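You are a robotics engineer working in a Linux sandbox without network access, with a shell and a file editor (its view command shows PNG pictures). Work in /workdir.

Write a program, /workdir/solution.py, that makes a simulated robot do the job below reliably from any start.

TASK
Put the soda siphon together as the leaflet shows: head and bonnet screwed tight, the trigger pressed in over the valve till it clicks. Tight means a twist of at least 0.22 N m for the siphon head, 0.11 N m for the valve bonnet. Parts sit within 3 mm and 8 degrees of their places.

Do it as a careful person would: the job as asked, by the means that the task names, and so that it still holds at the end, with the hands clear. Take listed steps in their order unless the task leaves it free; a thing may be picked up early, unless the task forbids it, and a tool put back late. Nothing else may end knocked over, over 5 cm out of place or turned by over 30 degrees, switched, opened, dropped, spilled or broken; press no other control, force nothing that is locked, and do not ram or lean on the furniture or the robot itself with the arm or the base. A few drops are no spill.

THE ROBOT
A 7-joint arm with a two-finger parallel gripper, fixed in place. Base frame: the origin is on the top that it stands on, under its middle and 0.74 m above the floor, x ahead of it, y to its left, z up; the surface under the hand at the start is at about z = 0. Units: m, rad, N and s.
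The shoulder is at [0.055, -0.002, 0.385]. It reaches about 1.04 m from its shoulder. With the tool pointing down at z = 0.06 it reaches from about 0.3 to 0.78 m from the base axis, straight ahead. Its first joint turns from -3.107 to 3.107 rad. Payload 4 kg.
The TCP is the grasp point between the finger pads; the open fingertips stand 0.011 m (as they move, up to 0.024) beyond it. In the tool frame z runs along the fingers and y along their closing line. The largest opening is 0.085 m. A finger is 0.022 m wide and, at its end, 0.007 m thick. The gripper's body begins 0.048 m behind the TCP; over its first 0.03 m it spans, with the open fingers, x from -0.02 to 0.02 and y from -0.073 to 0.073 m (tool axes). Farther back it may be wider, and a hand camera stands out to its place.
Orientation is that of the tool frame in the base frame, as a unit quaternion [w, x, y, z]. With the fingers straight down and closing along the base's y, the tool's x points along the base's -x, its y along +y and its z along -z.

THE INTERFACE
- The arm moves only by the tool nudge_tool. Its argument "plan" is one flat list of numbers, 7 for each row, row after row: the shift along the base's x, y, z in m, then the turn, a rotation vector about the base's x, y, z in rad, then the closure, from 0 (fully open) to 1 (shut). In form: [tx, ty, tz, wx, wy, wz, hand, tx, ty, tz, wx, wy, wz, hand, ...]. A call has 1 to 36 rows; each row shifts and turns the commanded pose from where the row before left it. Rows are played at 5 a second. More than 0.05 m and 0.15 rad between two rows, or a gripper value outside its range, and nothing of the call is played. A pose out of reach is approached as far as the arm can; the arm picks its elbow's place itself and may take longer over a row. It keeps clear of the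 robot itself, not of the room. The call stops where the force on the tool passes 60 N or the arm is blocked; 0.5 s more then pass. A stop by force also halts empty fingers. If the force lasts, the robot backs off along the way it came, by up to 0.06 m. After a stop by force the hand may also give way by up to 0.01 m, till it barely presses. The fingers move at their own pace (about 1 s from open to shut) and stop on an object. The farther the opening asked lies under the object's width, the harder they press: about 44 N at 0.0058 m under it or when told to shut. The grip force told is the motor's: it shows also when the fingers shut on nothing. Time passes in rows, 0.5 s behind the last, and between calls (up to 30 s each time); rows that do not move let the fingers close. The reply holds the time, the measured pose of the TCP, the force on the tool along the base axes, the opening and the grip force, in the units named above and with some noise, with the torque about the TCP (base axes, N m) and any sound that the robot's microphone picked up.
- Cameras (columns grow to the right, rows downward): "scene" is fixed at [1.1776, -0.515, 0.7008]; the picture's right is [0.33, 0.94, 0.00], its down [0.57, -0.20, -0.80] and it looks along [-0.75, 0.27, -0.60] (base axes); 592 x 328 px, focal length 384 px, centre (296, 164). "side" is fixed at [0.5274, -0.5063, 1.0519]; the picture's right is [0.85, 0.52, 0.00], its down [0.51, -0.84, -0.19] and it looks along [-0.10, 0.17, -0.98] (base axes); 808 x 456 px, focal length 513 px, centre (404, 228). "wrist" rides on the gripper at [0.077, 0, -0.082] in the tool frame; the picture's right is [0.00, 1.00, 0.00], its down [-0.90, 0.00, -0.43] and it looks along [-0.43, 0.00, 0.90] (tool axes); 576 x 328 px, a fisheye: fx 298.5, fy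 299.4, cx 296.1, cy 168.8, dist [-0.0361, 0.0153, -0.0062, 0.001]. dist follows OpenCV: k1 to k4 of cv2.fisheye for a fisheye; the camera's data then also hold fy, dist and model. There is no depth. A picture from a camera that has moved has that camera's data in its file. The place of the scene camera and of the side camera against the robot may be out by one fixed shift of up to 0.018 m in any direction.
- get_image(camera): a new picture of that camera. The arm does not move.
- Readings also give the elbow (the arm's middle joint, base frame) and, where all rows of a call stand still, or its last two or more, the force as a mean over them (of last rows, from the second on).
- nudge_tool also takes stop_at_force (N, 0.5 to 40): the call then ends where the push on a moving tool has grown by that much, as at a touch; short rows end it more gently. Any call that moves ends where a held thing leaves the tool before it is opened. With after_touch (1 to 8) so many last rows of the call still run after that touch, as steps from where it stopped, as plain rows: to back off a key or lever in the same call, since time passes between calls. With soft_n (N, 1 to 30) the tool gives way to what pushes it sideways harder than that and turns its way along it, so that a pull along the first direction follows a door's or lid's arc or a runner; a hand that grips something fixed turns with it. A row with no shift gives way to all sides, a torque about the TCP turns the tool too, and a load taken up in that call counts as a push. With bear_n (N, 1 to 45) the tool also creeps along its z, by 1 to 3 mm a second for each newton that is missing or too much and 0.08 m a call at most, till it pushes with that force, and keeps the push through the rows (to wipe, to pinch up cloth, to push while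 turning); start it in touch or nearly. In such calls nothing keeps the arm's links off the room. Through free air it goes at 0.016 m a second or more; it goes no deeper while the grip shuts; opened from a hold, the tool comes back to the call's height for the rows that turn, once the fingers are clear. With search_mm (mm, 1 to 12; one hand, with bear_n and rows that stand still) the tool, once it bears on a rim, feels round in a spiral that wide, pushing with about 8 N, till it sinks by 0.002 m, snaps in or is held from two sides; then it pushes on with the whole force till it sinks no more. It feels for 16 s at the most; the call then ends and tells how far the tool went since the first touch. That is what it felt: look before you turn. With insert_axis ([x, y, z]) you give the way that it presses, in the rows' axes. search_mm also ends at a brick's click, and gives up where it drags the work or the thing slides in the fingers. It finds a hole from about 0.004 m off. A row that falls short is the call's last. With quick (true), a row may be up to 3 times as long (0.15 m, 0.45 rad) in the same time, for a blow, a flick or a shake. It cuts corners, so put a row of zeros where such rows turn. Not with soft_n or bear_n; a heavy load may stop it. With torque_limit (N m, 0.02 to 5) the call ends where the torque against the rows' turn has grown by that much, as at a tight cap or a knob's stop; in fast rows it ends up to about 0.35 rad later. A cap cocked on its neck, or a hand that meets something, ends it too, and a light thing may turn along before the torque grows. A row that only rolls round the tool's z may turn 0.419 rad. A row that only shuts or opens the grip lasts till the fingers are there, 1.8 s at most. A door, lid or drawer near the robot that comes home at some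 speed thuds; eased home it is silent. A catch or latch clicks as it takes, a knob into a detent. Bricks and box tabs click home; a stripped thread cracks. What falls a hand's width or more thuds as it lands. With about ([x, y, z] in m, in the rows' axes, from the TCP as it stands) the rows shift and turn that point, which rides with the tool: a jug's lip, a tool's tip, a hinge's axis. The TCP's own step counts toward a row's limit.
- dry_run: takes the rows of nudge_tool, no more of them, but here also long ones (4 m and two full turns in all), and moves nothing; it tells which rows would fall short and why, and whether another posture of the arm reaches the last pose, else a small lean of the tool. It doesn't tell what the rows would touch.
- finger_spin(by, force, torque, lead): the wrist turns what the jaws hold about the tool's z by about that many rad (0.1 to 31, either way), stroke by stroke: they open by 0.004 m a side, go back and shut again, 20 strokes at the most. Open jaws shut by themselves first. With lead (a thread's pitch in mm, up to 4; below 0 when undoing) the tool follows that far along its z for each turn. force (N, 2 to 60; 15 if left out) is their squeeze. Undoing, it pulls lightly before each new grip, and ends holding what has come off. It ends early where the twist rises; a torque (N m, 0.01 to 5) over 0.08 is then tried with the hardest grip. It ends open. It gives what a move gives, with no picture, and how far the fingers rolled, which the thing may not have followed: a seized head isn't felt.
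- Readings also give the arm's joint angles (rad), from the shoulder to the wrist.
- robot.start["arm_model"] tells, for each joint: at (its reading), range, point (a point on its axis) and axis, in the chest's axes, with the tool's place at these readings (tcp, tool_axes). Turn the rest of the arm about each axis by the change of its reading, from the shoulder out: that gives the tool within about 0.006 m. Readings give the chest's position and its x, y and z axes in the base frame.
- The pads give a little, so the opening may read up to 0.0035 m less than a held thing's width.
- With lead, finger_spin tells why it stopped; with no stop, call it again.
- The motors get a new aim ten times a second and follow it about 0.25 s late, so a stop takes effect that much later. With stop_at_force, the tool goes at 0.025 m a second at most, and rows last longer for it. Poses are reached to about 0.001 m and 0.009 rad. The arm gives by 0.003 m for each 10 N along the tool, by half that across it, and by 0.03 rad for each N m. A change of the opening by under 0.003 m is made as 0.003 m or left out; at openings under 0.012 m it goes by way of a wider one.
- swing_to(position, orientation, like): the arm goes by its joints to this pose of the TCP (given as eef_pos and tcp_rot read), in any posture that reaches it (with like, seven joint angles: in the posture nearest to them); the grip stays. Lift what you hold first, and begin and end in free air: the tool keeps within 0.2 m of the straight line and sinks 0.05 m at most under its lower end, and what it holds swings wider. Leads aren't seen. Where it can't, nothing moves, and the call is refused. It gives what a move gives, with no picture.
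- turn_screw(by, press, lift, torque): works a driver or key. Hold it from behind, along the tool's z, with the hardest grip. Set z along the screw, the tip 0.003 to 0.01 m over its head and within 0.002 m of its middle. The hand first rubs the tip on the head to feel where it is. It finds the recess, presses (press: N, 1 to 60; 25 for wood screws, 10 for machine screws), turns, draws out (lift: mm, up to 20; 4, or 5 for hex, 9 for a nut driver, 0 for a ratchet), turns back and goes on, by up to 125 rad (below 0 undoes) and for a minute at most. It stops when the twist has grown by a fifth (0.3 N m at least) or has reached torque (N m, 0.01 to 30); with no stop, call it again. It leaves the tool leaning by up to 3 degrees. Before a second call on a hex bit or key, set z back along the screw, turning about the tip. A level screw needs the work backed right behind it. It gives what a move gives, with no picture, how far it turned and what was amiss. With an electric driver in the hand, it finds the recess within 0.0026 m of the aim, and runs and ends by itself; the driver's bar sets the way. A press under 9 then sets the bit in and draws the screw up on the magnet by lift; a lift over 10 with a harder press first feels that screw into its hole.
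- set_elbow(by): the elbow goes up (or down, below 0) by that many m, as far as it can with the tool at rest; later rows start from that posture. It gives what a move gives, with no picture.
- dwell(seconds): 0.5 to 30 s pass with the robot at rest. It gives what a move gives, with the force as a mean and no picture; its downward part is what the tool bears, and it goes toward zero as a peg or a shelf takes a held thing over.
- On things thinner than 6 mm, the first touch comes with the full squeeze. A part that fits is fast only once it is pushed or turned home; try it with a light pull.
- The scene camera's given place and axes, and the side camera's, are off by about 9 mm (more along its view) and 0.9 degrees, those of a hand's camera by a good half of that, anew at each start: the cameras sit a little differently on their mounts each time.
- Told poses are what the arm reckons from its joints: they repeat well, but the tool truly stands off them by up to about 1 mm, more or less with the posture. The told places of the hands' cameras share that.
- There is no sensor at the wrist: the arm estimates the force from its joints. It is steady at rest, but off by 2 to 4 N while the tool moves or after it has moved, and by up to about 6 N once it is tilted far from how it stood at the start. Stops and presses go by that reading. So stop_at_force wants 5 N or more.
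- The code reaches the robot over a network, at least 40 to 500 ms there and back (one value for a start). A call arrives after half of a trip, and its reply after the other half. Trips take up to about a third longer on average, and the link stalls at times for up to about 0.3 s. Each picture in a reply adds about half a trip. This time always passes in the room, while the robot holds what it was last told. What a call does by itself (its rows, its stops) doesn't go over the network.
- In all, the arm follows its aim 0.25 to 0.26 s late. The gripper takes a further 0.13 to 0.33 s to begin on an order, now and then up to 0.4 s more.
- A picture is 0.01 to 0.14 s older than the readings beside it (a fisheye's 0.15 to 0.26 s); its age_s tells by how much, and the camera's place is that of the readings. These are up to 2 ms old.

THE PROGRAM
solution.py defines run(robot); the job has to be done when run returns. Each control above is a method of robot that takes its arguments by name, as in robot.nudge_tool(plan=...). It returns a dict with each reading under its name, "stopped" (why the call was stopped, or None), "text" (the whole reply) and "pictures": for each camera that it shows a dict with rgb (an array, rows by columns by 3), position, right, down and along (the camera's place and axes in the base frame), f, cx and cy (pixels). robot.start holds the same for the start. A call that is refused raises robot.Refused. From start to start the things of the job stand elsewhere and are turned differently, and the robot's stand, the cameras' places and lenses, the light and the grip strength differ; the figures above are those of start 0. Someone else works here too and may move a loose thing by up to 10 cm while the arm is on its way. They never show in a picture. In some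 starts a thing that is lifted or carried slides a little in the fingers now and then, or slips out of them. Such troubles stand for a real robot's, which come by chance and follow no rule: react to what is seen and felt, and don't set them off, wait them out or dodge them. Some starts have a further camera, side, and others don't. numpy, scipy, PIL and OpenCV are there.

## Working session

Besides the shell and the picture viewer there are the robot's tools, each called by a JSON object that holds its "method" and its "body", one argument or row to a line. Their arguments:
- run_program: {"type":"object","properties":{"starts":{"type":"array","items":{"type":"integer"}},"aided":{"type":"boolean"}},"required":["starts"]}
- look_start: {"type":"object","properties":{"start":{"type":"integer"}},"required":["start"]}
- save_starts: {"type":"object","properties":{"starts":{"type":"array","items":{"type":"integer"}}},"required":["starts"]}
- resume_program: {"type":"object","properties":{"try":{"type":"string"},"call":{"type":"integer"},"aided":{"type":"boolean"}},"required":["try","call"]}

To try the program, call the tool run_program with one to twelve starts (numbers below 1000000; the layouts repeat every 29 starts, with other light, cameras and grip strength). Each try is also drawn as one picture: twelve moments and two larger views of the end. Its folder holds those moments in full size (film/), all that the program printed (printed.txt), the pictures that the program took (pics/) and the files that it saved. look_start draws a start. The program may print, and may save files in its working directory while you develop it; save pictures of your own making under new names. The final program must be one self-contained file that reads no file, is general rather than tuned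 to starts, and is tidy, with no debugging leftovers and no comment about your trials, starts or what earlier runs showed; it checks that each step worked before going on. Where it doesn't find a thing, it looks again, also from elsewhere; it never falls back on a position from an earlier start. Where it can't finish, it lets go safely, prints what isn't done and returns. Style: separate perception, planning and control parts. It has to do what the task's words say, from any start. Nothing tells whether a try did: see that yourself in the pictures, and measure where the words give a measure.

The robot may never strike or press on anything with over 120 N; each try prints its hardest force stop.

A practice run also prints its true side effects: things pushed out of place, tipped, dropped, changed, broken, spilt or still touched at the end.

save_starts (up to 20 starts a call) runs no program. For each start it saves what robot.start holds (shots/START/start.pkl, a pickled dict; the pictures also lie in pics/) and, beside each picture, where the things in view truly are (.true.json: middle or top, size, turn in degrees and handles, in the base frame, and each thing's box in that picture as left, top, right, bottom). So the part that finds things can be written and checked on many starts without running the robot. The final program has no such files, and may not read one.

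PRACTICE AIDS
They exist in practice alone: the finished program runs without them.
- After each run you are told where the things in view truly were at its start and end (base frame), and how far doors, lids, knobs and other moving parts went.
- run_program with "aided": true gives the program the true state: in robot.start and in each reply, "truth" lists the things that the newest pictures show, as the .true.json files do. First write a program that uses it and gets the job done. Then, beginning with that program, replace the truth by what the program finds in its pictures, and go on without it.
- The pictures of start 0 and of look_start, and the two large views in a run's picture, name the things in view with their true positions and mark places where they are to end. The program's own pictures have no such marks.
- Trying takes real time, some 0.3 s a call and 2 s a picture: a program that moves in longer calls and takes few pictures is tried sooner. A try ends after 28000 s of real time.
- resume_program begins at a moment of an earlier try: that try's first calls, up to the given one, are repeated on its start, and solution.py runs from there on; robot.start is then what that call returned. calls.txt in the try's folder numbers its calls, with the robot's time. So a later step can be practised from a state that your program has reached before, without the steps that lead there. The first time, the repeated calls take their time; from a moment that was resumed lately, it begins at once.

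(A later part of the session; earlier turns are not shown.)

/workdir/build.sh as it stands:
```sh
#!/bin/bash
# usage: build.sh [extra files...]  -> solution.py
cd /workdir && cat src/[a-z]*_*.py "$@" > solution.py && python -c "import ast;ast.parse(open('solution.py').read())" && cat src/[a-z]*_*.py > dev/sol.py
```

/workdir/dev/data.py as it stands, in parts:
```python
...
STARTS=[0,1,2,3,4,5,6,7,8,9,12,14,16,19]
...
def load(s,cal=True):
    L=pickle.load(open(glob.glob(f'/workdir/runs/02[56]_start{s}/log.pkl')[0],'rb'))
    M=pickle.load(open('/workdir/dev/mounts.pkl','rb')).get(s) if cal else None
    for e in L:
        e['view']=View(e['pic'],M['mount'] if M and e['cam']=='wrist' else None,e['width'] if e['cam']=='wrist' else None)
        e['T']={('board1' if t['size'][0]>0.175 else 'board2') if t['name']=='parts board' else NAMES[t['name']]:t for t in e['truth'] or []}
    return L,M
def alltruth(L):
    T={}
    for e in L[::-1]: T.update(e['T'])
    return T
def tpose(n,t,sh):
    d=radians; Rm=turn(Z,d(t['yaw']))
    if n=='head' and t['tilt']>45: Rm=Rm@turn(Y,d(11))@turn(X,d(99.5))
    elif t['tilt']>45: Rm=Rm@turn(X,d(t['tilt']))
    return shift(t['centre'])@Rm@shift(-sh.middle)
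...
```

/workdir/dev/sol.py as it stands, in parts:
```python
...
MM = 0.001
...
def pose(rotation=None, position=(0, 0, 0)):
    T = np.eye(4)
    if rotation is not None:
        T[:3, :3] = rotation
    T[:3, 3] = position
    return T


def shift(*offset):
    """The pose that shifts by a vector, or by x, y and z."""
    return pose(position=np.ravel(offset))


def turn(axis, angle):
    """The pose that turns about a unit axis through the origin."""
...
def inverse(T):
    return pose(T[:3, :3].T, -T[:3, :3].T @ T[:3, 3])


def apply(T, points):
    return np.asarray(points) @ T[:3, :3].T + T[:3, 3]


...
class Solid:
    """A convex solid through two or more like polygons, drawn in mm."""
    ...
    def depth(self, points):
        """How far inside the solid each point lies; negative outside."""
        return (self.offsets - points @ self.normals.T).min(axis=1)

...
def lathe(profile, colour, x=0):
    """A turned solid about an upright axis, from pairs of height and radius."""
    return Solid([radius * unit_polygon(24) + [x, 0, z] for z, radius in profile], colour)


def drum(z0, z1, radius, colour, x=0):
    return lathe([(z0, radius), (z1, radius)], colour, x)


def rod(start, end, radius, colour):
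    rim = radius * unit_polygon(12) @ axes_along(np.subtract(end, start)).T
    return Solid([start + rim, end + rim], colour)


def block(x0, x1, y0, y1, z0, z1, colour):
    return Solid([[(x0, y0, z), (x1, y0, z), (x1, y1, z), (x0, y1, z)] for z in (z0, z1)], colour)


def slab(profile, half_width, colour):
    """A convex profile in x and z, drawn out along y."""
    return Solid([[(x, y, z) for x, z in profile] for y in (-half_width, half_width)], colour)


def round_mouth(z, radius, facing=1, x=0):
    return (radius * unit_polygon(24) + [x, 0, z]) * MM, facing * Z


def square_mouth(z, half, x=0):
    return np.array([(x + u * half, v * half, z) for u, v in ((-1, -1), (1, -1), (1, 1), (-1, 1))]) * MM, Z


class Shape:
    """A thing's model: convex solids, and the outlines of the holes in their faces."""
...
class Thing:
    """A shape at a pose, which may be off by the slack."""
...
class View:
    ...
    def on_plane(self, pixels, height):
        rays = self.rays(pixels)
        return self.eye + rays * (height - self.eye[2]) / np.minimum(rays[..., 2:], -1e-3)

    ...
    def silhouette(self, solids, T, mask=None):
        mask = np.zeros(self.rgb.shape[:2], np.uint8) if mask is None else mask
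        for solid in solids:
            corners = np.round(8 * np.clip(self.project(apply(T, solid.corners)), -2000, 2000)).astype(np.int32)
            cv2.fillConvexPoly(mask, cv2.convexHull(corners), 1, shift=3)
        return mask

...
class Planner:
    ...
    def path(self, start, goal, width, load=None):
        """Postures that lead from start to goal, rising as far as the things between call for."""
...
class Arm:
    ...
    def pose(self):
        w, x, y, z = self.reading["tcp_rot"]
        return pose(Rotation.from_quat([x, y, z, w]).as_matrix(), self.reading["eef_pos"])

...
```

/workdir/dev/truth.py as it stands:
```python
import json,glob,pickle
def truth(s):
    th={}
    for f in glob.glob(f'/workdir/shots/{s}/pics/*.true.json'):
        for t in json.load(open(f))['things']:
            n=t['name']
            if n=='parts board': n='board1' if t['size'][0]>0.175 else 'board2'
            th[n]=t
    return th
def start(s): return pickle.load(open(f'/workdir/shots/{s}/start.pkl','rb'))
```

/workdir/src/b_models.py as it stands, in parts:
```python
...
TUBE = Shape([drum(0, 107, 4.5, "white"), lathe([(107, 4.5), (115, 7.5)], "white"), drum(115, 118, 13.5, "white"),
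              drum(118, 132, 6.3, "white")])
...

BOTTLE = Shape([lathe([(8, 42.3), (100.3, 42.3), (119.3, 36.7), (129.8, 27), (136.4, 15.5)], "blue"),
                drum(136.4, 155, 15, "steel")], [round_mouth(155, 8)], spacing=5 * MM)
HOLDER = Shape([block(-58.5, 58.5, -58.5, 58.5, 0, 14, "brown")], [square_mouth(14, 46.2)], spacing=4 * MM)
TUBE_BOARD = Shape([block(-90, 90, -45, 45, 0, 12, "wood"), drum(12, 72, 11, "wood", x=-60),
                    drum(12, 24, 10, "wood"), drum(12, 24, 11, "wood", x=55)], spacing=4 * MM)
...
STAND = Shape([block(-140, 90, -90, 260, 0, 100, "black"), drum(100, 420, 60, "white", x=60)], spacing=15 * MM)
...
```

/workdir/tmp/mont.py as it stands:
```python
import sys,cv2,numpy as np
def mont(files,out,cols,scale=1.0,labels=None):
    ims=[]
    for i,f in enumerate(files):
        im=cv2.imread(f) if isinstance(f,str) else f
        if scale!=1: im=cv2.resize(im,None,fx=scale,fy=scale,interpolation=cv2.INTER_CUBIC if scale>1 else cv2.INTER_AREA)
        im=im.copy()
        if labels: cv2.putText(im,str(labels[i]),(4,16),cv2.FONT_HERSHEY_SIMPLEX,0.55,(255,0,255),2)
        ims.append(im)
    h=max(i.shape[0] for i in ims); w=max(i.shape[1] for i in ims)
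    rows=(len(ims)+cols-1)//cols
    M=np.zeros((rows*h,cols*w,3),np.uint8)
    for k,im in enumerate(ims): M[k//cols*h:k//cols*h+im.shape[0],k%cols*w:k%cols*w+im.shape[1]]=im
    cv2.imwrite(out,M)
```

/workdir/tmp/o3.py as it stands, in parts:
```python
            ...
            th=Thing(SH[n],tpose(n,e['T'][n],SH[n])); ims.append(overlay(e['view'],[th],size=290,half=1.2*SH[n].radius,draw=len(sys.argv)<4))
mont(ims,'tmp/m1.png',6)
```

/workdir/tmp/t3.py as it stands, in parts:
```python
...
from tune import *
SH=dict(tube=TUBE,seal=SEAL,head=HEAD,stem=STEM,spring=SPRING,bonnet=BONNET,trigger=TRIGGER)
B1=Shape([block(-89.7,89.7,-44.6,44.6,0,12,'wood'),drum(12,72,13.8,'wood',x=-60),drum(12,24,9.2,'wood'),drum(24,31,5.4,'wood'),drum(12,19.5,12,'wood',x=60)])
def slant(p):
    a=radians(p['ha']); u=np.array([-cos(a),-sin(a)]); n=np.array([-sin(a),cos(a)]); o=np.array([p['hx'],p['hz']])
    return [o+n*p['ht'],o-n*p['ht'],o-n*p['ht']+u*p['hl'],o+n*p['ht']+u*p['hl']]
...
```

```bash
cd /workdir; python - <<'E'
s=open('src/b_models.py').read()
a=s.index('TUBE = '); b=s.index('BOTTLE = ')
s=s[:a]+'''TUBE = Shape([drum(0, 101, 5, "white"), lathe([(101, 5), (106, 7.4), (115, 7.4)], "white"),
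              drum(115, 118, 13.5, "white"), drum(118, 131.5, 6.35, "white")])
SEAL = Shape([drum(0, 4.6, 13.5, "red")], [round_mouth(4.6, 6.7), round_mouth(0, 6.7, -1)])
HEAD = Shape([lathe([(0, 21), (20.2, 21), (30.9, 15.7)], "steel"), drum(30.9, 47.6, 15.7, "steel"),
              drum(47.6, 58, 10, "steel"), rod([10, 0, 37.3], [44.8, 0, 37.3], 3.4, "steel"),
              rod([44.8, 0, 37.3], [58.8, 0, 20.1], 3.4, "steel"), block(-39.2, -12, -7, 7, 31, 35, "steel"),
              block(-39.2, -24.4, -7.4, 7.4, 35, 48, "steel")],
             [round_mouth(0, 16.1, -1), round_mouth(58, 6.9), square_mouth(48, 5, -31.8)])
STEM = Shape([drum(0, 6.6, 6.2, "black"), drum(6.6, 45.5, 3.2, "brass")], spacing=2 * MM)
SPRING = Shape([drum(0, 23.4, 5.8, "steel")], spacing=2 * MM)
BONNET = Shape([drum(0, 21.8, 16.1, "brass")], [round_mouth(21.8, 3.7), round_mouth(0, 10, -1)])
TRIGGER = Shape([block(-3.8, 3.8, -3.6, 3.6, 0, 46.1, "black"), block(-8.8, 38.4, -6.5, 6.5, 46.1, 54.4, "black"),
                 slab([(-8.9, 54.7), (-4.8, 48.1), (-43.1, 24.7), (-47.2, 31.3)], 6.5, "black")], spacing=2 * MM)

'''+s[b:]
a=s.index('TUBE_BOARD = '); b=s.index('STAND = ')
s=s[:a]+'''TUBE_BOARD = Shape([block(-89.7, 89.7, -44.6, 44.6, 0, 12, "wood"), drum(12, 72, 13.8, "wood", x=-60),
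                    drum(12, 24, 9.2, "wood"), drum(24, 31, 5.4, "wood"), drum(12, 19.5, 12, "wood", x=60)],
                   [round_mouth(72, 8, x=-60), round_mouth(19.5, 7, x=60)], spacing=4 * MM)
PIN_BOARD = Shape([block(-84.6, 84.6, -44.6, 44.6, 0, 12, "wood"), drum(12, 23, 2.8, "wood", x=-55),
                   block(15.6, 34.4, -9.4, 9.4, 12, 34, "wood")], [square_mouth(34, 5, 25)], spacing=4 * MM)
LEAFLET = Shape([Solid([[(x, -94, 0), (x, 49.5, 268), (x, 92, 0)] for x in (-210.7, 210.7)], "paper")],
                spacing=12 * MM)
'''+s[b:]
open('src/b_models.py','w').write(s)
s=open('dev/data.py').read()
s=s.replace("Rm=Rm@turn(Y,d(11))@turn(X,d(99.5))","Rm=Rm@turn(Y,d(11))@turn(X,d(99.5))@turn(Z,-.045)")
s+='''SH=dict(tube=TUBE,seal=SEAL,head=HEAD,stem=STEM,spring=SPRING,bonnet=BONNET,trigger=TRIGGER)
FX=dict(bottle=BOTTLE,holder=HOLDER,board1=TUBE_BOARD,board2=PIN_BOARD,leaflet=LEAFLET)
def fixtures(M): return {n:Thing(sh,M[n]@(shift(0,.005,0) if n=='leaflet' else np.eye(4))) for n,sh in FX.items()}
'''
open('dev/data.py','w').write(s)
E
./build.sh
cat > tmp/col.py <<'E'
import sys; sys.path[:0]=['dev','tmp']
from data import *
CL=['table','wood','brass','steel','black','red','white','blue','brown','paper']
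rng=np.random.default_rng(0); Xs=[];Ys=[];Ss=[];tc=[]
for s in STARTS:
    L,M=load(s); F=fixtures(M); T0=alltruth(L)
    for e in L:
        if e['cam']!='wrist' or e['tag']=='finger': continue
        v=e['view']; T={**T0,**e['T']}; th=dict(F)
        for n in SH: th[n]=Thing(SH[n],tpose(n,T[n],SH[n]))
        th['stand']=Thing(STAND,np.eye(4))
        px=np.stack(np.meshgrid(np.arange(576),np.arange(328)),-1); P=apply(inverse(M['bottle']),v.on_plane(px,0))
        lab=np.where((abs(P[...,0])<0.5)&(P[...,1]>-0.2)&(P[...,1]<0.25)&(np.hypot(*np.moveaxis(v.on_plane(px,0)[...,:2],-1,0))>0.25),0,99).astype(np.uint8)
        sol_=[(np.linalg.norm(apply(t.pose,so.vertices.mean(0))-v.eye)+(0.2 if so.colour in('wood','brown') and so.vertices[:,2].max()<0.02 else 0),n,t,so) for n,t in th.items() for so in t.shape.solids]
        for _,n,t,so in sorted(sol_,key=lambda x:-x[0]):
            if ((apply(t.pose,so.vertices)-v.eye)@v.pose[:3,2]).max()<0: continue
            m=v.silhouette([so],t.pose)>0; lab[m]=99 if n=='stand' or (n in SH and n not in e['T']) or (n=='bottle' and so.colour=='steel') else CL.index(so.colour)
        lab[v.unblocked==0]=99
        if (lab==0).sum()<5000: continue
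        rgb=cv2.GaussianBlur(v.rgb.astype(np.float32),(0,0),0.8); t=np.median(rgb[lab==0],0); tc.append(np.r_[s,t])
        for k in range(len(CL)):
            m=cv2.erode((lab==k).astype(np.uint8),np.ones((3,3) if k else (7,7),np.uint8))>0
            if m.sum():
                x=rgb[m]; x=x[rng.choice(len(x),min(len(x),400),False)]; Xs.append(np.c_[x,np.tile(t,(len(x),1))]); Ys.append(np.full(len(x),k)); Ss.append(np.full(len(x),s))
Xs=np.vstack(Xs);Ys=np.concatenate(Ys); pickle.dump((Xs,Ys,np.concatenate(Ss),CL),open('tmp/col.pkl','wb'))
tc=np.array(tc)
for s in STARTS:
    t=tc[tc[:,0]==s][:,1:]; print(s,t.mean(0).round(),t.std(0).round(),np.log(t[:,[0,2]]/t[:,[1]]).mean(0),np.log(t[:,[0,2]]/t[:,[1]]).std(0))
l=np.log((Xs[:,:3]+8)/(Xs[:,3:]+8)); f=np.c_[l[:,0]-l[:,1],l[:,2]-l[:,1],l[:,1]]
for k,c in enumerate(CL): print(c,(Ys==k).sum(),*np.percentile(f[Ys==k],[5,50,95],axis=0).T)
cols=[(0,200,200),(60,120,200),(0,90,130),(128,128,128),(0,0,0),(0,0,255),(255,0,255),(255,0,0),(0,0,90),(0,200,0)]
ims=[np.full((800,800,3),255,np.uint8) for _ in range(2)]
for i in rng.permutation(len(f))[:150000]:
    if Ys[i]>6: continue
    ims[0][int(np.clip(400-f[i,1]*300,0,799)),int(np.clip(200+f[i,0]*500,0,799))]=cols[Ys[i]]
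    ims[1][int(np.clip(400-f[i,1]*300,0,799)),int(np.clip(600+f[i,2]*250,0,799))]=cols[Ys[i]]
mont(ims,'tmp/m1.png',2)
E
time python tmp/col.py
```

```text
0 [205. 197. 127.] [13. 13.  9.] [ 0.04 -0.44] [0.   0.02]
1 [186. 162.  96.] [12. 11.  8.] [ 0.14 -0.52] [0.01 0.03]
2 [153. 137.  87.] [11. 10.  8.] [ 0.11 -0.46] [0.01 0.02]
3 [208. 175. 108.] [19. 17. 13.] [ 0.17 -0.49] [0.01 0.03]
4 [171. 134.  75.] [12. 10.  7.] [ 0.24 -0.58] [0.01 0.03]
5 [179. 158.  99.] [11. 10.  8.] [ 0.12 -0.47] [0.01 0.03]
6 [202. 181. 119.] [9. 8. 6.] [ 0.11 -0.42] [0.01 0.02]
7 [231. 211. 134.] [13. 13. 10.] [ 0.09 -0.46] [0.01 0.02]
8 [182. 162. 102.] [12. 11.  8.] [ 0.12 -0.47] [0.   0.02]
9 [197. 175. 107.] [13. 12.  9.] [ 0.12 -0.49] [0.   0.02]
12 [217. 184. 108.] [13. 11.  9.] [ 0.17 -0.53] [0.   0.02]
14 [214. 180. 105.] [13. 12.  9.] [ 0.17 -0.55] [0.01 0.02]
16 [157. 143.  92.] [15. 14. 11.] [ 0.1  -0.44] [0.01 0.02]
19 [189. 164.  93.] [11. 10.  7.] [ 0.14 -0.56] [0.01 0.02]
table 145600 [-0.02 -0.    0.03] [-0.06  0.    0.06] [-0.29  0.    0.13]
wood 142690 [0.09 0.14 0.21] [-0.09  0.05  0.12] [-0.84 -0.29 -0.08]
brass 90455 [-0.09  0.16  0.28] [-1.25 -0.53  0.07] [-0.98 -0.53  0.28]
steel 96995 [-0.14 -0.08  0.01] [0.02 0.34 0.47] [-1.06 -0.41  0.24]
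black 75904 [-0.12 -0.05  0.07] [-0.02  0.32  0.46] [-1.75 -1.08 -0.5 ]
red 44648 [0.36 0.66 0.78] [0.06 0.23 0.3 ] [-1.3  -0.89 -0.55]
white 61332 [-0.12 -0.04  0.26] [-0.17  0.28  0.42] [-0.79 -0.14  0.27]
blue 104439 [-0.78 -0.53 -0.04] [0.25 0.6  0.73] [-1.45 -0.68 -0.17]
brown 117383 [-0.11  0.18  0.34] [-0.14  0.26  0.44] [-1.84 -1.12 -0.49]
paper 112034 [-0.15 -0.09  0.01] [-0.04  0.38  0.45] [-0.81  0.07  0.26]
real	0m20.080s
user	0m19.529s
sys	0m0.723s
```

View /workdir/tmp/m1.png

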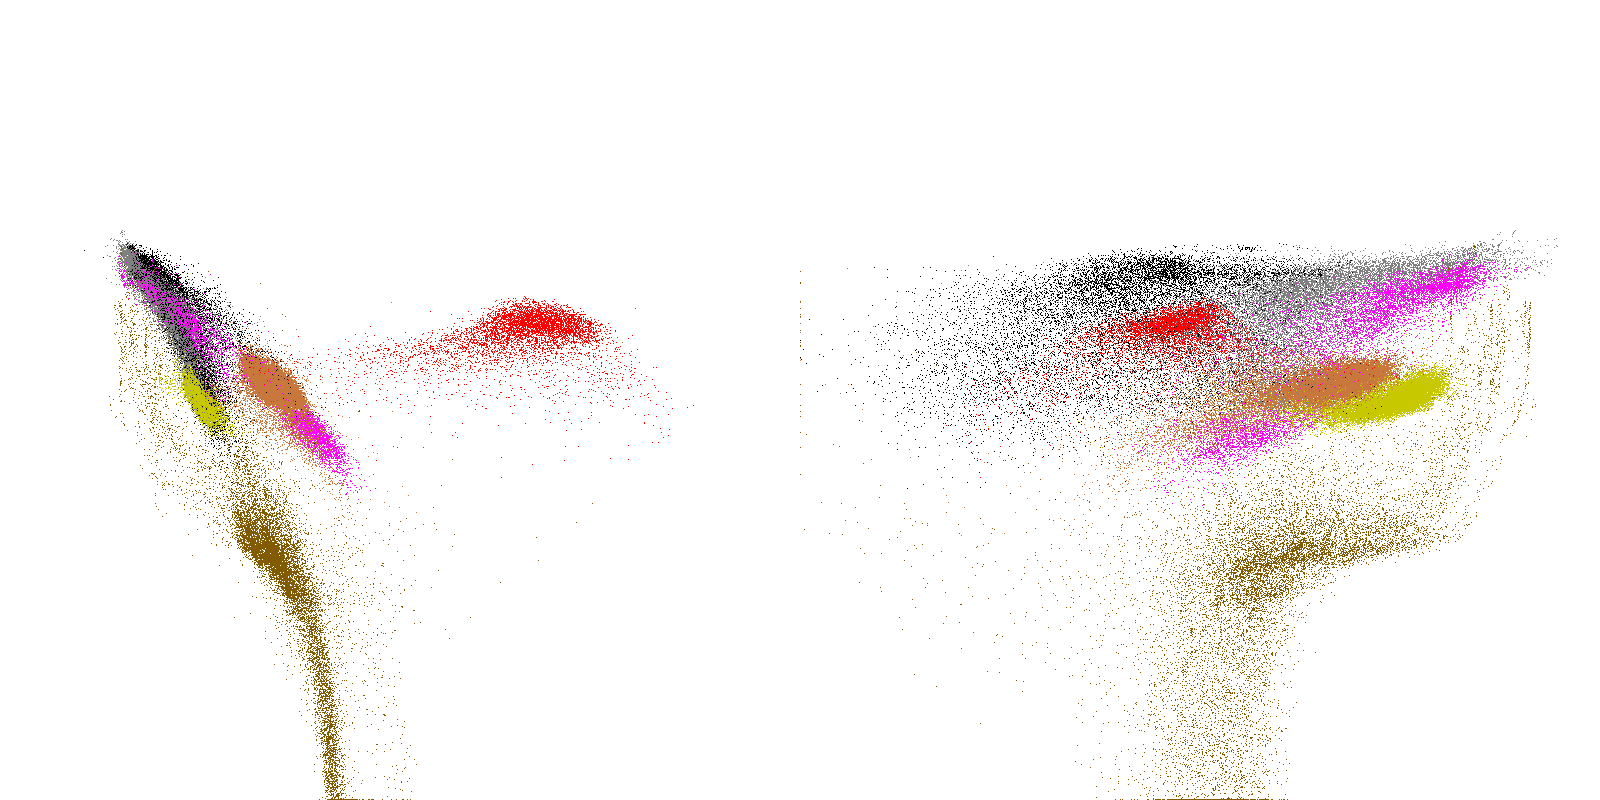

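```bash
cd /workdir; cat dev/base.py | head -120; for r in 009 010 011 012 013; do echo "== $r"; cat runs/${r}_start8/solution.py | tail -n +2 | head -60; done
```

```text
from kin import *
class A:
    def __init__(s,robot):
        s.r=robot; s.last=robot.start; s.p=np.array(robot.start['eef_pos']); s.R=q2R(robot.start['tcp_rot']); s.g=0
        s.k=Kin(robot.start) if 'arm_model' in robot.start else Kin(pickle.load(open('/workdir/shots/0/start.pkl','rb')))
        s.log=[]
    @property
    def q(s): return np.array(s.last['joint angles'])
    def go(s,p,R=None,g=None,v=0.04,**kw):
        if R is None: R=s.R
        if g is not None: s.g=g
        p=np.array(p,float); d=p-s.p; w=logR(R@s.R.T)
        n=int(max(1,np.ceil(np.linalg.norm(d)/v),np.ceil(np.linalg.norm(w)/0.13)))
        plan=(list(d/n)+list(w/n)+[s.g])*n+[0,0,0,0,0,0,s.g]*(0 if kw else 2)
        s.last=s.r.nudge_tool(plan=[float(x) for x in plan],**kw); s.p=p; s.R=R
        if 'left the tool' in str(s.last['stopped']): s.save(); raise RuntimeError('lost '+str(s.last['eef_pos']))
        e=np.array(s.last['eef_pos'])-p
        if np.abs(e).max()>0.003 or s.last['stopped']: (kw or print('err',np.round(e,4),str(s.last['stopped'])[:80]))
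        return s.last
    def swing(s,p,R,like=None):
        kw={} if like is None else {'like':[float(x) for x in like]}
        s.last=s.r.swing_to(position=[float(x) for x in p],orientation=R2q(R),**kw); s.p=np.array(p,float); s.R=R
        print('swing',np.round(np.array(s.last['eef_pos'])-p,4),s.last['joint angles'],like if like is None else np.round(like,2),s.last['clock'])
    def pic(s,cam='wrist',tag=''):
        r=s.r.get_image(camera=cam); d=r['pictures'][cam]
        s.log.append(dict(tag=tag,cam=cam,pic=d,state={k:v for k,v in s.last.items() if k!='pictures'},truth=r.get('truth')))
        return d
    def save(s): pickle.dump(s.log,open('log.pkl','wb'))
def yawR(a): return Rz(a)@np.diag([1.,-1,-1])   # tool x (camera side) toward azimuth a
def tip(w): return 0.011+np.sqrt(0.0571**2-(w/2-0.0049)**2)-0.043
def G(w): return float(np.clip(1-w/0.085,0,1))
def show(r,tag=''):
    print(tag,*[r.get(k) for k in ('clock','eef_pos','contact_force','wrist_torque','width','grip_force')],[l.replace("the commanded pose now lies on the row's line, as far along as the tool got",'').replace('the force on the tool changed by as much as was asked','force') for l in r['text'].split('\n') if l.split(':')[0] not in ('clock','eef_pos','tcp_rot','contact_force','mean force','wrist_torque','width','grip_force','joint angles','elbow','chest position','chest axes',"joints allow a turn about the tool's z of")])
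def tr(a,*names):
    a.pic('side','t'); T=a.log[-1]['truth']; a.pic('wrist','t'); T=T+a.log[-1]['truth']; T={t['name']:t for t in T}
    for n in names: print('   T',n,T.get(n) and [T[n][k] for k in('centre','yaw','tilt','foot_top_z')])
    return T
def sync(a):
    a.p=np.array(a.last['eef_pos'])
def sols(a,p,R,sw=(0,0.5,-0.5,1,-1)):
    o=[]
    for s in seeds(p,R,sw):
        q,ok=a.k.ik(np.array(p),R,s)
        if ok and np.min(np.minimum(q-a.k.lim[:,0],a.k.lim[:,1]-q))>0.1: o.append(q)
    return o
def fine(a,p,n=3,verbose=False):
    p=np.array(p,float)
    for i in range(n):
        e=p-np.array(a.last['eef_pos'])
        if verbose: print('   fine',np.round(e*1000,1))
        if np.abs(e).max()<0.00021: break
        a.last=a.r.nudge_tool(plan=[float(x) for x in e]+[0,0,0,a.g])
    a.p=p
== 009
from base import *
def run(robot):
    a=A(robot)
    T={t['name']:np.array(t['centre']) for t in robot.start['truth']}
    P=T['dip tube']; B=T['siphon bottle']*[1,1,0]
    a.swing([0.3,-0.3,0.3],yawR(-0.9),like=[-0.9,0.6,0,1.4,0,1.1,0])
    a.go([P[0],P[1],0.26],g=G(0.04))
    a.go([P[0],P[1],0.132+0.024]); a.go(a.p,g=G(0.006)); a.go([P[0],P[1],0.33]); a.go([B[0],B[1],0.33],yawR(-0.45))
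    a.go([B[0],B[1],0.2],stop_at_force=6,v=0.005); a.go([B[0],B[1],0.17],stop_at_force=6,v=0.002); sync(a)
    a.go(a.p,g=G(0.03)); a.go([a.p[0],a.p[1],0.26],g=G(0.045))
    P=T['neck seal']
    a.go([P[0],P[1],0.26],yawR(-0.3)); a.go([P[0],P[1],0.0235+0.024]); a.go(a.p,g=G(0.024)); a.go([P[0],P[1],0.26])
    a.go([B[0],B[1],0.26],yawR(-0.45)); a.go([B[0],B[1],0.2]); show(a.go([B[0],B[1],0.17],stop_at_force=6,v=0.002),'in'); sync(a)
    a.go(a.p,g=G(0.045)); a.go([B[0],B[1],0.21]); a.go(a.p,g=G(0.0165))
    show(a.go([B[0],B[1],0.18],stop_at_force=8,v=0.003),'press'); sync(a); a.go([B[0],B[1],0.3],g=G(0.056))
    Rh=Rot.from_euler('ZYX',[-25,11,99.5],degrees=True).as_matrix(); ph=np.array([.453,-.408,.016])-Rh@[0.0105,0,0.029]
    al=np.radians(70); z=-np.array([0,np.sin(al),np.cos(al)]); y=np.array([1,0,0.]); Rg=np.c_[np.cross(y,z),y,z]; pg=np.array([0,0,0.011])-z*0.008
    p=ph+Rh@pg; R=Rh@Rg
    a.swing(p-0.1*R[:,2]+[0,0,0.1],R,sols(a,p-0.1*R[:,2]+[0,0,0.1],R)[0])
    a.go(p-0.05*R[:,2]); a.pic('wrist','pre')
    show(a.go(p,stop_at_force=6,v=0.005),'at'); a.pic('wrist','pre')
    show(a.go(p,g=G(0.036)),'grip'); a.pic('wrist','held'); tr(a,'siphon head')
    for h in (0.02,0.1,0.25):
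        show(a.go(p+[0,0,h],v=0.02),'lift'); tr(a,'siphon head')
    Rf=Rz(np.radians(120)); p=B+[0,0,0.2]+Rf@pg; R=Rf@Rg
    a.swing(p+[0,0,0.1],R,sols(a,p+[0,0,0.1],R)[0]); show(a.last)
    a.go(p); tr(a,'siphon head')
    a.go(p-[0,0,0.02]); tr(a,'siphon head')
    show(a.go(p-[0,0,0.06],stop_at_force=6,v=0.003),'set'); sync(a); tr(a,'siphon head')
    show(a.go(a.p,g=G(0.056)),'open'); tr(a,'siphon head')
    a.go(a.p-0.06*a.R[:,2]); tr(a,'siphon head')
    a.go(a.p+[0,0,0.12])
    R=yawR(np.radians(115-180)); a.swing(B+[0,0,0.32],R,sols(a,B+[0,0,0.32],R)[0])
    a.go(B+[0,0,0.25],g=G(0.042)); T=tr(a,'siphon head'); z0=T['siphon head']['centre'][2]-0.029
    R=yawR(np.radians(T['siphon head']['yaw']+180))
    a.go(B+[0,0,0.25],R); a.save()
    show(a.go(B+[0,0,z0+0.034+0.024],stop_at_force=6,v=0.005),'at')
    show(a.go(a.p,g=1),'grip'); tr(a,'siphon head')
    print(a.q)
    for i in range(6):
        r=robot.nudge_tool(plan=[0,0,0,0,0,-0.13,1]*4,bear_n=6,torque_limit=0.4); a.last=r; show(r,'turn'); tr(a,'siphon head')
        if r['stopped']: break
    a.save()
== 010
from base import *
def run(robot):
    a=A(robot); a.g=1; B=np.array([.5,-.24,0]); done=False
    for k in range(6):
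        a.R=q2R(a.last['tcp_rot']); sync(a); p=a.p.copy()
        a.go(p,g=G(0.042)); a.go(p+[0,0,0.03]); a.go(a.p,Rz(np.pi/2)@a.R); a.go(a.p,Rz(np.pi/2)@a.R); a.go(p); show(a.go(p,g=1),'grip')
        for i in range(3):
            r=robot.nudge_tool(plan=[0,0,0,0,0,-np.pi/24,1]*8,bear_n=6,torque_limit=0.3); a.last=r; show(r,'turn'); 
            if r['stopped']: done=True; break
        tr(a,'siphon head')
        if done: break
    show(robot.dwell(seconds=1))
    a.R=q2R(a.last['tcp_rot']); sync(a); p=a.p.copy()
    show(a.go(p,g=G(0.042))); a.go(p+[0,0,0.03]); tr(a,'siphon head')
    for yw in (-2.5,-1.5,-0.5,0.5,1.5):
        a.go(B+[0,0,0.25],yawR(yw)); a.pic('wrist','head')
    a.save()
== 011
from base import *
def run(robot):
    a=A(robot); a.g=G(0.03); B=np.array([.5,-.24,0]); Z=np.array([0,0,1.])
    def pick(P,ztip,wo,wc,yaw):
        a.go([a.p[0],a.p[1],0.3],g=G(wo)); a.go([P[0],P[1],0.3],yawR(yaw)); a.go([P[0],P[1],ztip+0.06]); a.pic('wrist','pre'); a.go([P[0],P[1],ztip+0.0242]); fine(a,a.p,4,True)
        show(a.go(a.p,g=G(wc)),'grip'); a.pic('wrist','held'); show(a.go([P[0],P[1],0.3],v=0.03),'lift'); a.go(B+0.3*Z,yawR(-1.1),v=0.03)
    a.go(B+0.3*Z,yawR(0))
    pick([0.351,-0.321],0.012+0.032,0.03,0.0,-0.8)
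    a.go(B+(0.201+0.032+0.0242+0.004)*Z); fine(a,a.p,4,True); a.pic('wrist','above')
    show(a.go(B+0.226*Z,stop_at_force=6,v=0.002),'in'); sync(a); tr(a,'valve stem')
    a.go(a.p,g=G(0.02)); a.go(a.p+0.03*Z); tr(a,'valve stem')
    pick([0.676,-0.377],0.012,0.035,0.010,-0.5)
    a.go(B+(0.228+0.012+0.0242+0.004)*Z); fine(a,a.p,4,True); a.pic('wrist','above')
    show(a.go(B+0.227*Z,stop_at_force=6,v=0.002),'in'); sync(a); tr(a,'valve stem','valve spring')
    a.go(a.p,g=G(0.03)); a.go(a.p+0.03*Z); tr(a,'valve stem','valve spring')
    pick([0.608,-0.193],0.006,0.05,0.026,0)
    a.go(B+(0.228+0.006+0.0235+0.004)*Z); fine(a,a.p,4,True); a.pic('wrist','above')
    show(a.go(B+0.22*Z,stop_at_force=6,v=0.002),'in'); sync(a); tr(a,'valve stem','valve spring','valve bonnet')
    a.save()
== 012
from base import *
def run(robot):
    a=A(robot); a.g=G(0.03); B=np.array([.4995,-.2403,0]); Z=np.array([0,0,1.])
    a.p=np.array([0.5,-0.24,0.263]); a.R=yawR(-1.1)
    def pick(P,ztip,wo,wc,yaw):
        a.go([a.p[0],a.p[1],0.28],g=G(wo)); a.go([P[0],P[1],0.15],yawR(yaw)); a.go([P[0],P[1],ztip+0.06]); a.pic('wrist','pre'); a.go([P[0],P[1],ztip+0.0242],v=0.01); 
        show(a.go(a.p,g=G(wc)),'grip'); a.pic('wrist','held'); show(a.go([P[0],P[1],0.15],v=0.03),'lift'); a.go(B+0.3*Z+[0.06,-0.04,0],yawR(-1.1),v=0.03);  a.go(B+0.3*Z)
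    pick([0.676,-0.377],0.012,0.035,0.010,-0.5)
    tr(a,'valve stem','valve spring')
    show(a.go(B+(0.228+0.012+0.0242+0.004)*Z,v=0.01),'above'); a.pic('wrist','above');tr(a,'valve stem','valve spring')
    show(a.go(B+0.227*Z,stop_at_force=6,v=0.002),'in'); sync(a); tr(a,'valve stem','valve spring')
    a.save()
== 013
from base import *
def run(robot):
    a=A(robot); a.g=G(0.03); B=np.array([.4995,-.2403,0]); Z=np.array([0,0,1.])
    a.p=B+0.227*Z; a.R=yawR(-1.1)
    a.go(a.p,g=G(0.022)); a.go(a.p+0.03*Z); tr(a,'valve stem','valve spring')
    def pick(P,ztip,wo,wc,yaw):
        a.go([a.p[0],a.p[1],0.28],g=G(wo)); a.go([P[0],P[1],0.28],yawR(yaw)); a.go([P[0],P[1],ztip+0.06]); a.pic('wrist','pre'); a.go([P[0],P[1],ztip+0.0235],v=0.01); 
        show(a.go(a.p,g=G(wc)),'grip'); a.pic('wrist','held'); show(a.go([P[0],P[1],0.28],v=0.03),'lift');  a.go(B+0.28*Z,yawR(-1.1),v=0.03)
    pick([0.608,-0.193],0.006,0.05,0.026,0)
    a.go(B+(0.228+0.006+0.0235+0.004)*Z,v=0.01); a.pic('wrist','above')
    show(a.go(B+0.22*Z,stop_at_force=6,v=0.002),'in'); sync(a); tr(a,'valve stem','valve spring','valve bonnet')
    for i in range(2):
        r=robot.finger_spin(by=8,force=15,torque=0.13,lead=1.5); a.last=r; show(r,'spin'); print({k:v for k,v in r.items() if k not in('text','pictures')}); tr(a,'valve stem','valve spring','valve bonnet','siphon head')
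    a.save()
```

```bash
cd /workdir; for r in 014 016 018 020 022 023; do echo "== $r"; cat runs/${r}_start8/solution.py | tail -n +2 | head -40; done; tail -30 runs/023_start8/calls.txt | cut -c1-200
```

```text
== 014
from base import *
def run(robot):
    a=A(robot); a.g=G(0.03); B=np.array([.4995,-.2403,0]); Z=np.array([0,0,1.])
    a.p=B+0.227*Z; a.R=yawR(-1.1)
    a.go(a.p,g=G(0.022)); a.go(a.p+0.03*Z); tr(a,'valve stem','valve spring')
    def pick(P,ztip,wo,wc,yaw):
        a.go([a.p[0],a.p[1],0.28],g=G(wo)); a.go([P[0],P[1],0.28],yawR(yaw)); a.go([P[0],P[1],ztip+0.06]); a.pic('wrist','pre'); a.go([P[0],P[1],ztip+0.0235],v=0.01); 
        show(a.go(a.p,g=G(wc)),'grip'); a.pic('wrist','held'); show(a.go([P[0],P[1],0.28],v=0.03),'lift');  a.go(B+0.28*Z,yawR(-1.1),v=0.03)
    pick([0.608,-0.193],0.006,0.05,0.026,0)
    a.go(B+(0.228+0.006+0.0235+0.004)*Z,v=0.01); a.pic('wrist','above')
    show(a.go(B+0.22*Z,stop_at_force=6,v=0.002),'in'); sync(a); tr(a,'valve stem','valve spring','valve bonnet')
    for i in range(2):
        r=robot.finger_spin(by=8,force=15,torque=0.13,lead=1.5); a.last=r; show(r,'spin'); tr(a,'valve stem','valve spring','valve bonnet','siphon head')
    a.save()
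== 016
from base import *
def run(robot):
    a=A(robot); a.g=1
    # back off a little, then tighten in small steps
    r=robot.nudge_tool(plan=[0,0,0,0,0,0.1,1]*4); show(r,'back'); tr(a,'siphon head')
    for i in range(22):
        r=robot.nudge_tool(plan=[0,0,0,0,0,-0.03,1]*3+[0,0,0,0,0,0,1]*3); R=q2R(r['tcp_rot'])
        p=robot.get_image(camera='side'); T={t['name']:t for t in p['truth']}
        print(i,round(np.degrees(np.arctan2(R[1,0],R[0,0])),1),T['siphon head']['yaw'],T['siphon bottle']['yaw'],T['siphon bottle']['tilt'],r['wrist_torque'],r['width'],r['joint angles'][6],r['stopped'],[l for l in r['text'].split('\n') if 'sound' in l or 'hear' in l])
== 018
from base import *
def run(robot):
    a=A(robot); a.g=G(0.048); Z=np.array([0,0,1.]); d=np.radians
    a.go(a.p+0.1*Z,g=G(0.03))
    al=d(80); z=-np.array([0,np.sin(al),np.cos(al)]); y0=-0.0065+0.011*np.cos(al)+0.0005; z0=0.0455-0.011*np.sin(al)-0.0135/np.tan(al)
    tipc=np.array([0,y0,z0]); gp=tipc-0.0238*z
    Rt=Rz(d(50))@Rx(d(90)); pt=np.array([0.607,-0.341,0.007])-Rt@[-0.004,0,0.0275]
    Rh=Rz(d(100)); ph=np.array([0.5,-0.2403,0.143]); mouth=ph+Rh@[-0.033,0,0.048]
    best=None
    for sg in (1,-1):
        y=np.array([sg,0,0.]); Rg=np.c_[np.cross(y,z),y,z]
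        s1=sols(a,pt+Rt@gp,Rt@Rg); s2=sols(a,mouth+Rh@gp,Rh@Rg); print(sg,(Rh@Rg)[2,0],len(s1),len(s2))
        if (Rh@Rg)[2,0]>0: best=(Rg,s1,s2)
    Rg,s1,s2=best
    q1=min(s1,key=lambda q:np.abs(q-a.q).max()); q2=min(s2,key=lambda q:np.abs(q-q1).max())
    P=pt+Rt@gp; R=Rt@Rg
    a.swing(P+0.15*Z+[-0.04,0.02,0],R,q1); a.go(P+0.05*Z,v=0.02); a.pic('wrist','pre'); show(a.go(P,v=0.01),'at'); show(a.go(P,g=1),'grip'); a.pic('wrist','held')
    a.go(P+0.05*Z,v=0.02); a.go(P+0.27*Z+[-0.06,0.02,0],v=0.03); tr(a,'siphon trigger')
    P=mouth+Rh@gp; R=Rh@Rg
    a.swing(P+0.09*Z,R,q2); tr(a,'siphon trigger'); show(a.go(P+0.01*Z,v=0.01),'above'); tr(a,'siphon trigger','siphon head'); print('want',mouth+0.01*Z+Rh@[-0.004,0,0.0275])
    show(a.go(P-0.008*Z,stop_at_force=6,v=0.002),'in'); sync(a); tr(a,'siphon trigger','siphon head','siphon bottle')
    a.save()
== 020
from base import *
def run(robot):
    a=A(robot); a.g=G(0.048); Z=np.array([0,0,1.]); d=np.radians
    a.go(a.p+0.1*Z,g=G(0.03))
    al=d(72); z=-np.array([0,np.sin(al),np.cos(al)]); y0=-0.0065+0.011*np.cos(al)+0.0005; z0=0.0455-0.011*np.sin(al)-0.0135/np.tan(al)
    tipc=np.array([0,y0,z0]); gp=tipc-0.0238*z
    Rt=Rz(d(52))@Rx(d(90)); pt=np.array([0.514,-0.347,0.007])-Rt@[-0.004,0,0.0275]
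    Rh=Rz(d(100)); ph=np.array([0.5,-0.2403,0.143]); mouth=ph+Rh@[-0.033,0,0.048]
    best=None
    for sg in (1,-1):
        y=np.array([sg,0,0.]); Rg=np.c_[np.cross(y,z),y,z]
        s1=sols(a,pt+Rt@gp,Rt@Rg); s2=sols(a,mouth+Rh@gp,Rh@Rg); print(sg,(Rh@Rg)[2,0],len(s1),len(s2))
        if (Rh@Rg)[2,0]>0: best=(Rg,s1,s2)
    Rg,s1,s2=best
    q1=min(s1,key=lambda q:np.abs(q-a.q).max()); q2=min(s2,key=lambda q:np.abs(q-q1).max())
    P=pt+Rt@gp; R=Rt@Rg
    a.swing(P+0.12*Z,R,q1); a.go(P+0.05*Z,v=0.02); a.pic('wrist','pre'); show(a.go(P,v=0.01),'at'); show(a.go(P,g=1),'grip'); a.pic('wrist','held')
    a.go(P+0.05*Z,v=0.02); a.go(P+0.27*Z,v=0.03); tr(a,'siphon trigger')
    P=mouth+Rh@gp; R=Rh@Rg
    a.swing(P+0.09*Z,R,q2); tr(a,'siphon trigger'); show(a.go(P+0.01*Z,v=0.01),'above'); tr(a,'siphon trigger','siphon head'); print('want',mouth+0.01*Z+Rh@[-0.004,0,0.0275])
    show(a.go(P-0.008*Z,stop_at_force=6,v=0.002),'in'); sync(a); tr(a,'siphon trigger','siphon head','siphon bottle')
    a.save()
== 022
from base import *
def run(robot):
    a=A(robot); a.g=G(0.048); Z=np.array([0,0,1.]); d=np.radians
    a.go(a.p+0.1*Z,g=G(0.016))
    al=d(72); z=-np.array([0,np.sin(al),np.cos(al)]); y0=-0.0065+0.011*np.cos(al)+0.0005; z0=0.0385-0.011*np.sin(al)-0.0135/np.tan(al)
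    tipc=np.array([0,y0,z0]); gp=tipc-0.0238*z
    T=tr(a,'siphon trigger')['siphon trigger']; Rt=Rz(d(T['yaw']))@Rx(d(90)); pt=np.array(T['centre'])-Rt@[-0.004,0,0.0275]
    Rh=Rz(d(100)); ph=np.array([0.5,-0.2403,0.143]); mouth=ph+Rh@[-0.033,0,0.048]
    best=None
    for sg in (1,-1):
        y=np.array([sg,0,0.]); Rg=np.c_[np.cross(y,z),y,z]
        s1=sols(a,pt+Rt@gp,Rt@Rg); s2=sols(a,mouth+Rh@gp,Rh@Rg); print(sg,(Rh@Rg)[2,0],len(s1),len(s2))
        if (Rh@Rg)[2,0]>0: best=(Rg,s1,s2)
    Rg,s1,s2=best
    q1=min(s1,key=lambda q:np.abs(q-a.q).max()); q2=min(s2,key=lambda q:np.abs(q-q1).max())
    P=pt+Rt@gp; R=Rt@Rg
    a.swing(P+0.12*Z,R,q1); a.go(P+0.05*Z,v=0.02); a.pic('wrist','pre'); show(a.go(P,v=0.01),'at'); show(a.go(P,g=1),'grip'); a.pic('wrist','held')
    a.go(P+0.05*Z,v=0.02); a.go(P+0.27*Z,v=0.03); tr(a,'siphon trigger')
    P=mouth+Rh@gp; R=Rh@Rg
    a.swing(P+0.09*Z,R,q2); tr(a,'siphon trigger'); show(a.go(P+0.01*Z,v=0.01),'above'); tr(a,'siphon trigger','siphon head'); print('want',mouth+0.01*Z+Rh@[-0.004,0,0.0275])
    show(a.go(P-0.008*Z,stop_at_force=6,v=0.002),'in'); sync(a); tr(a,'siphon trigger','siphon head','siphon bottle')
    a.save()
== 023
from base import *
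def run(robot):
    a=A(robot); a.g=1; Z=np.array([0,0,1.]); d=np.radians
    al=d(72); z=-np.array([0,np.sin(al),np.cos(al)]); y0=-0.0065+0.011*np.cos(al)+0.0005; z0=0.0385-0.011*np.sin(al)-0.0135/np.tan(al)
    gp=np.array([0,y0,z0])-0.0238*z
    Rh=Rz(d(100)); ph=np.array([0.5,-0.2403,0.143]); mouth=ph+Rh@[-0.033,0,0.048]
    y=np.array([-1,0,0.]); Rg=np.c_[np.cross(y,z),y,z]
    P=mouth+Rh@gp; R=Rh@Rg
    a.swing(P+0.09*Z,R); tr(a,'siphon trigger'); show(a.go(P+0.01*Z,v=0.01),'above'); tr(a,'siphon trigger','siphon head'); print('want',mouth+0.01*Z+Rh@[-0.004,0,0.0275])
    show(a.go(P-0.008*Z,stop_at_force=6,v=0.002),'in'); sync(a); tr(a,'siphon trigger','siphon head','siphon bottle')
    a.save()
233 489.7 s get_image
234 502.2 s finger_spin
235 502.4 s get_image
236 502.8 s get_image
237 504.6 s nudge_tool
238 507.8 s swing_to
239 510.1 s nudge_tool
240 510.4 s get_image
241 512.2 s nudge_tool
242 512.4 s get_image
243 512.7 s get_image
244 514.7 s swing_to
245 516.6 s nudge_tool
246 516.8 s get_image
247 519.3 s nudge_tool
248 521.2 s nudge_tool
249 521.4 s get_image
250 523.3 s nudge_tool
251 526.0 s nudge_tool
252 526.2 s get_image
253 526.5 s get_image
254 535.6 s swing_to
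255 535.8 s get_image
256 536.1 s get_image
257 538.9 s nudge_tool
258 539.2 s get_image
259 539.6 s get_image
260 542.6 s nudge_tool
261 542.9 s get_image
262 543.2 s get_image
```

```bash
cd /workdir; cat > tmp/rest.py <<'E'
import sys; sys.path[:0]=['dev','tmp']
from data import *
from scipy.spatial import cKDTree
n=20000; i=np.arange(n)+.5; z=1-2*i/n; a=i*pi*(3-5**.5); D=np.c_[np.sqrt(1-z*z)*np.cos(a),np.sqrt(1-z*z)*np.sin(a),z]; nb=cKDTree(D).query(D,19)[1]
for name,sh in SH.items():
  for com in ([None] if name!='head' else [None,[0,0,.029],[.004,0,.032]]):
    if com is None:
        P=sh.middle+np.random.uniform(-1,1,(100000,3))*sh.half; P=P[np.max([s.depth(P) for s in sh.solids],0)>0]; com=P.mean(0)
    h=((com-sh.vertices)@D.T).max(0); nx=nb[np.arange(n),h[nb].argmin(1)]
    for _ in range(12): nx=nx[nx]
    out={}
    for k,c in zip(*np.unique(nx,return_counts=True)):
        key=tuple(np.round(D[k],2)) if name in('head','trigger') else round(D[k,2],1)
        out.setdefault(key,[0,D[k],h[k]])[0]+=c/n
    print(name,np.array(com)*1000,[(round(v[0],2),v[1].round(3).tolist()) for v in sorted(out.values(),key=lambda v:-v[0]) if v[0]>0.01])
E
python tmp/rest.py; python - <<'E'
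import pickle,numpy as np
Xs,Ys,Ss,CL=pickle.load(open('/workdir/tmp/col.pkl','rb'))
l=np.log((Xs[:,:3]+10)/(Xs[:,3:]+10)); b=np.maximum(l[:,2]-l[:,1],-0.6); f=np.c_[l[:,0]-l[:,1]+0.3*b,b,l[:,1]]
for k,c in enumerate(CL):
    x=f[Ys==k]; m=np.median(x,0); print(c,m.round(3),(1.48*np.median(abs(x-m),0)).round(3))
E
```

```text
tube [ 0.1   0.03 77.08] [(np.float64(1.0), [-0.429, 0.9, 0.076])]
seal [ 0.02 -0.05  2.3 ] [(np.float64(0.41), [0.007, 0.007, -1.0]), (np.float64(0.41), [0.004, 0.009, 1.0]), (np.float64(0.17), [0.593, -0.805, -0.0])]
head [-0.84  0.06 23.68] [(np.float64(0.2), [0.135, -0.974, -0.18]), (np.float64(0.19), [-0.144, 0.972, -0.187]), (np.float64(0.18), [-0.108, -0.976, -0.19]), (np.float64(0.18), [0.118, 0.976, -0.183]), (np.float64(0.15), [0.004, 0.009, 1.0]), (np.float64(0.03), [0.859, 0.026, 0.511]), (np.float64(0.02), [0.007, 0.007, -1.0]), (np.float64(0.01), [0.304, 0.042, -0.952])]
head [ 0.  0. 29.] [(np.float64(0.19), [-0.108, -0.976, -0.19]), (np.float64(0.19), [0.104, -0.976, -0.189]), (np.float64(0.18), [0.148, 0.97, -0.192]), (np.float64(0.18), [-0.272, 0.943, -0.189]), (np.float64(0.12), [0.004, 0.009, 1.0]), (np.float64(0.05), [0.007, 0.007, -1.0]), (np.float64(0.03), [0.865, -0.001, 0.502]), (np.float64(0.03), [-0.144, 0.972, -0.187])]
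head [ 4.  0. 32.] [(np.float64(0.39), [-0.272, 0.943, -0.189]), (np.float64(0.38), [-0.286, -0.941, -0.183]), (np.float64(0.1), [0.004, 0.009, 1.0]), (np.float64(0.06), [0.007, 0.007, -1.0]), (np.float64(0.02), [0.865, -0.001, 0.502]), (np.float64(0.02), [-0.442, -0.22, -0.87]), (np.float64(0.01), [-0.462, -0.374, 0.804])]
stem [-0.01  0.   17.18] [(np.float64(0.97), [-0.786, 0.614, -0.072]), (np.float64(0.03), [0.004, 0.009, 1.0])]
spring [-0.01 -0.01 11.72] [(np.float64(0.9), [-0.994, 0.111, 0.003]), (np.float64(0.05), [0.007, 0.007, -1.0]), (np.float64(0.05), [0.004, 0.009, 1.0])]
bonnet [ 0.   -0.03 10.93] [(np.float64(0.56), [-0.994, 0.111, 0.003]), (np.float64(0.22), [0.007, 0.007, -1.0]), (np.float64(0.22), [0.004, 0.009, 1.0])]
trigger [-3.79  0.04 40.42] [(np.float64(0.38), [-0.002, -1.0, 0.019]), (np.float64(0.37), [0.004, 1.0, -0.011]), (np.float64(0.08), [0.007, 0.007, -1.0]), (np.float64(0.07), [0.501, 0.009, -0.865]), (np.float64(0.03), [0.535, 0.008, 0.845]), (np.float64(0.02), [-0.798, -0.029, 0.602]), (np.float64(0.01), [-0.788, -0.136, 0.6]), (np.float64(0.01), [-0.004, 0.385, -0.923])]
table [0.001 0.002 0.005] [0.007 0.035 0.092]
wood [ 0.152  0.048 -0.282] [0.027 0.047 0.174]
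brass [ 0.01  -0.502 -0.522] [0.051 0.146 0.293]
steel [ 0.017  0.335 -0.401] [0.017 0.117 0.289]
black [ 0.029  0.319 -1.055] [0.02  0.148 0.341]
red [ 0.715  0.229 -0.877] [0.089 0.058 0.155]
white [ 0.043  0.278 -0.138] [0.044 0.154 0.415]
blue [-0.34   0.594 -0.669] [0.186 0.119 0.306]
brown [ 0.239  0.261 -1.097] [0.09  0.129 0.423]
paper [0.018 0.376 0.072] [0.011 0.039 0.214]
```

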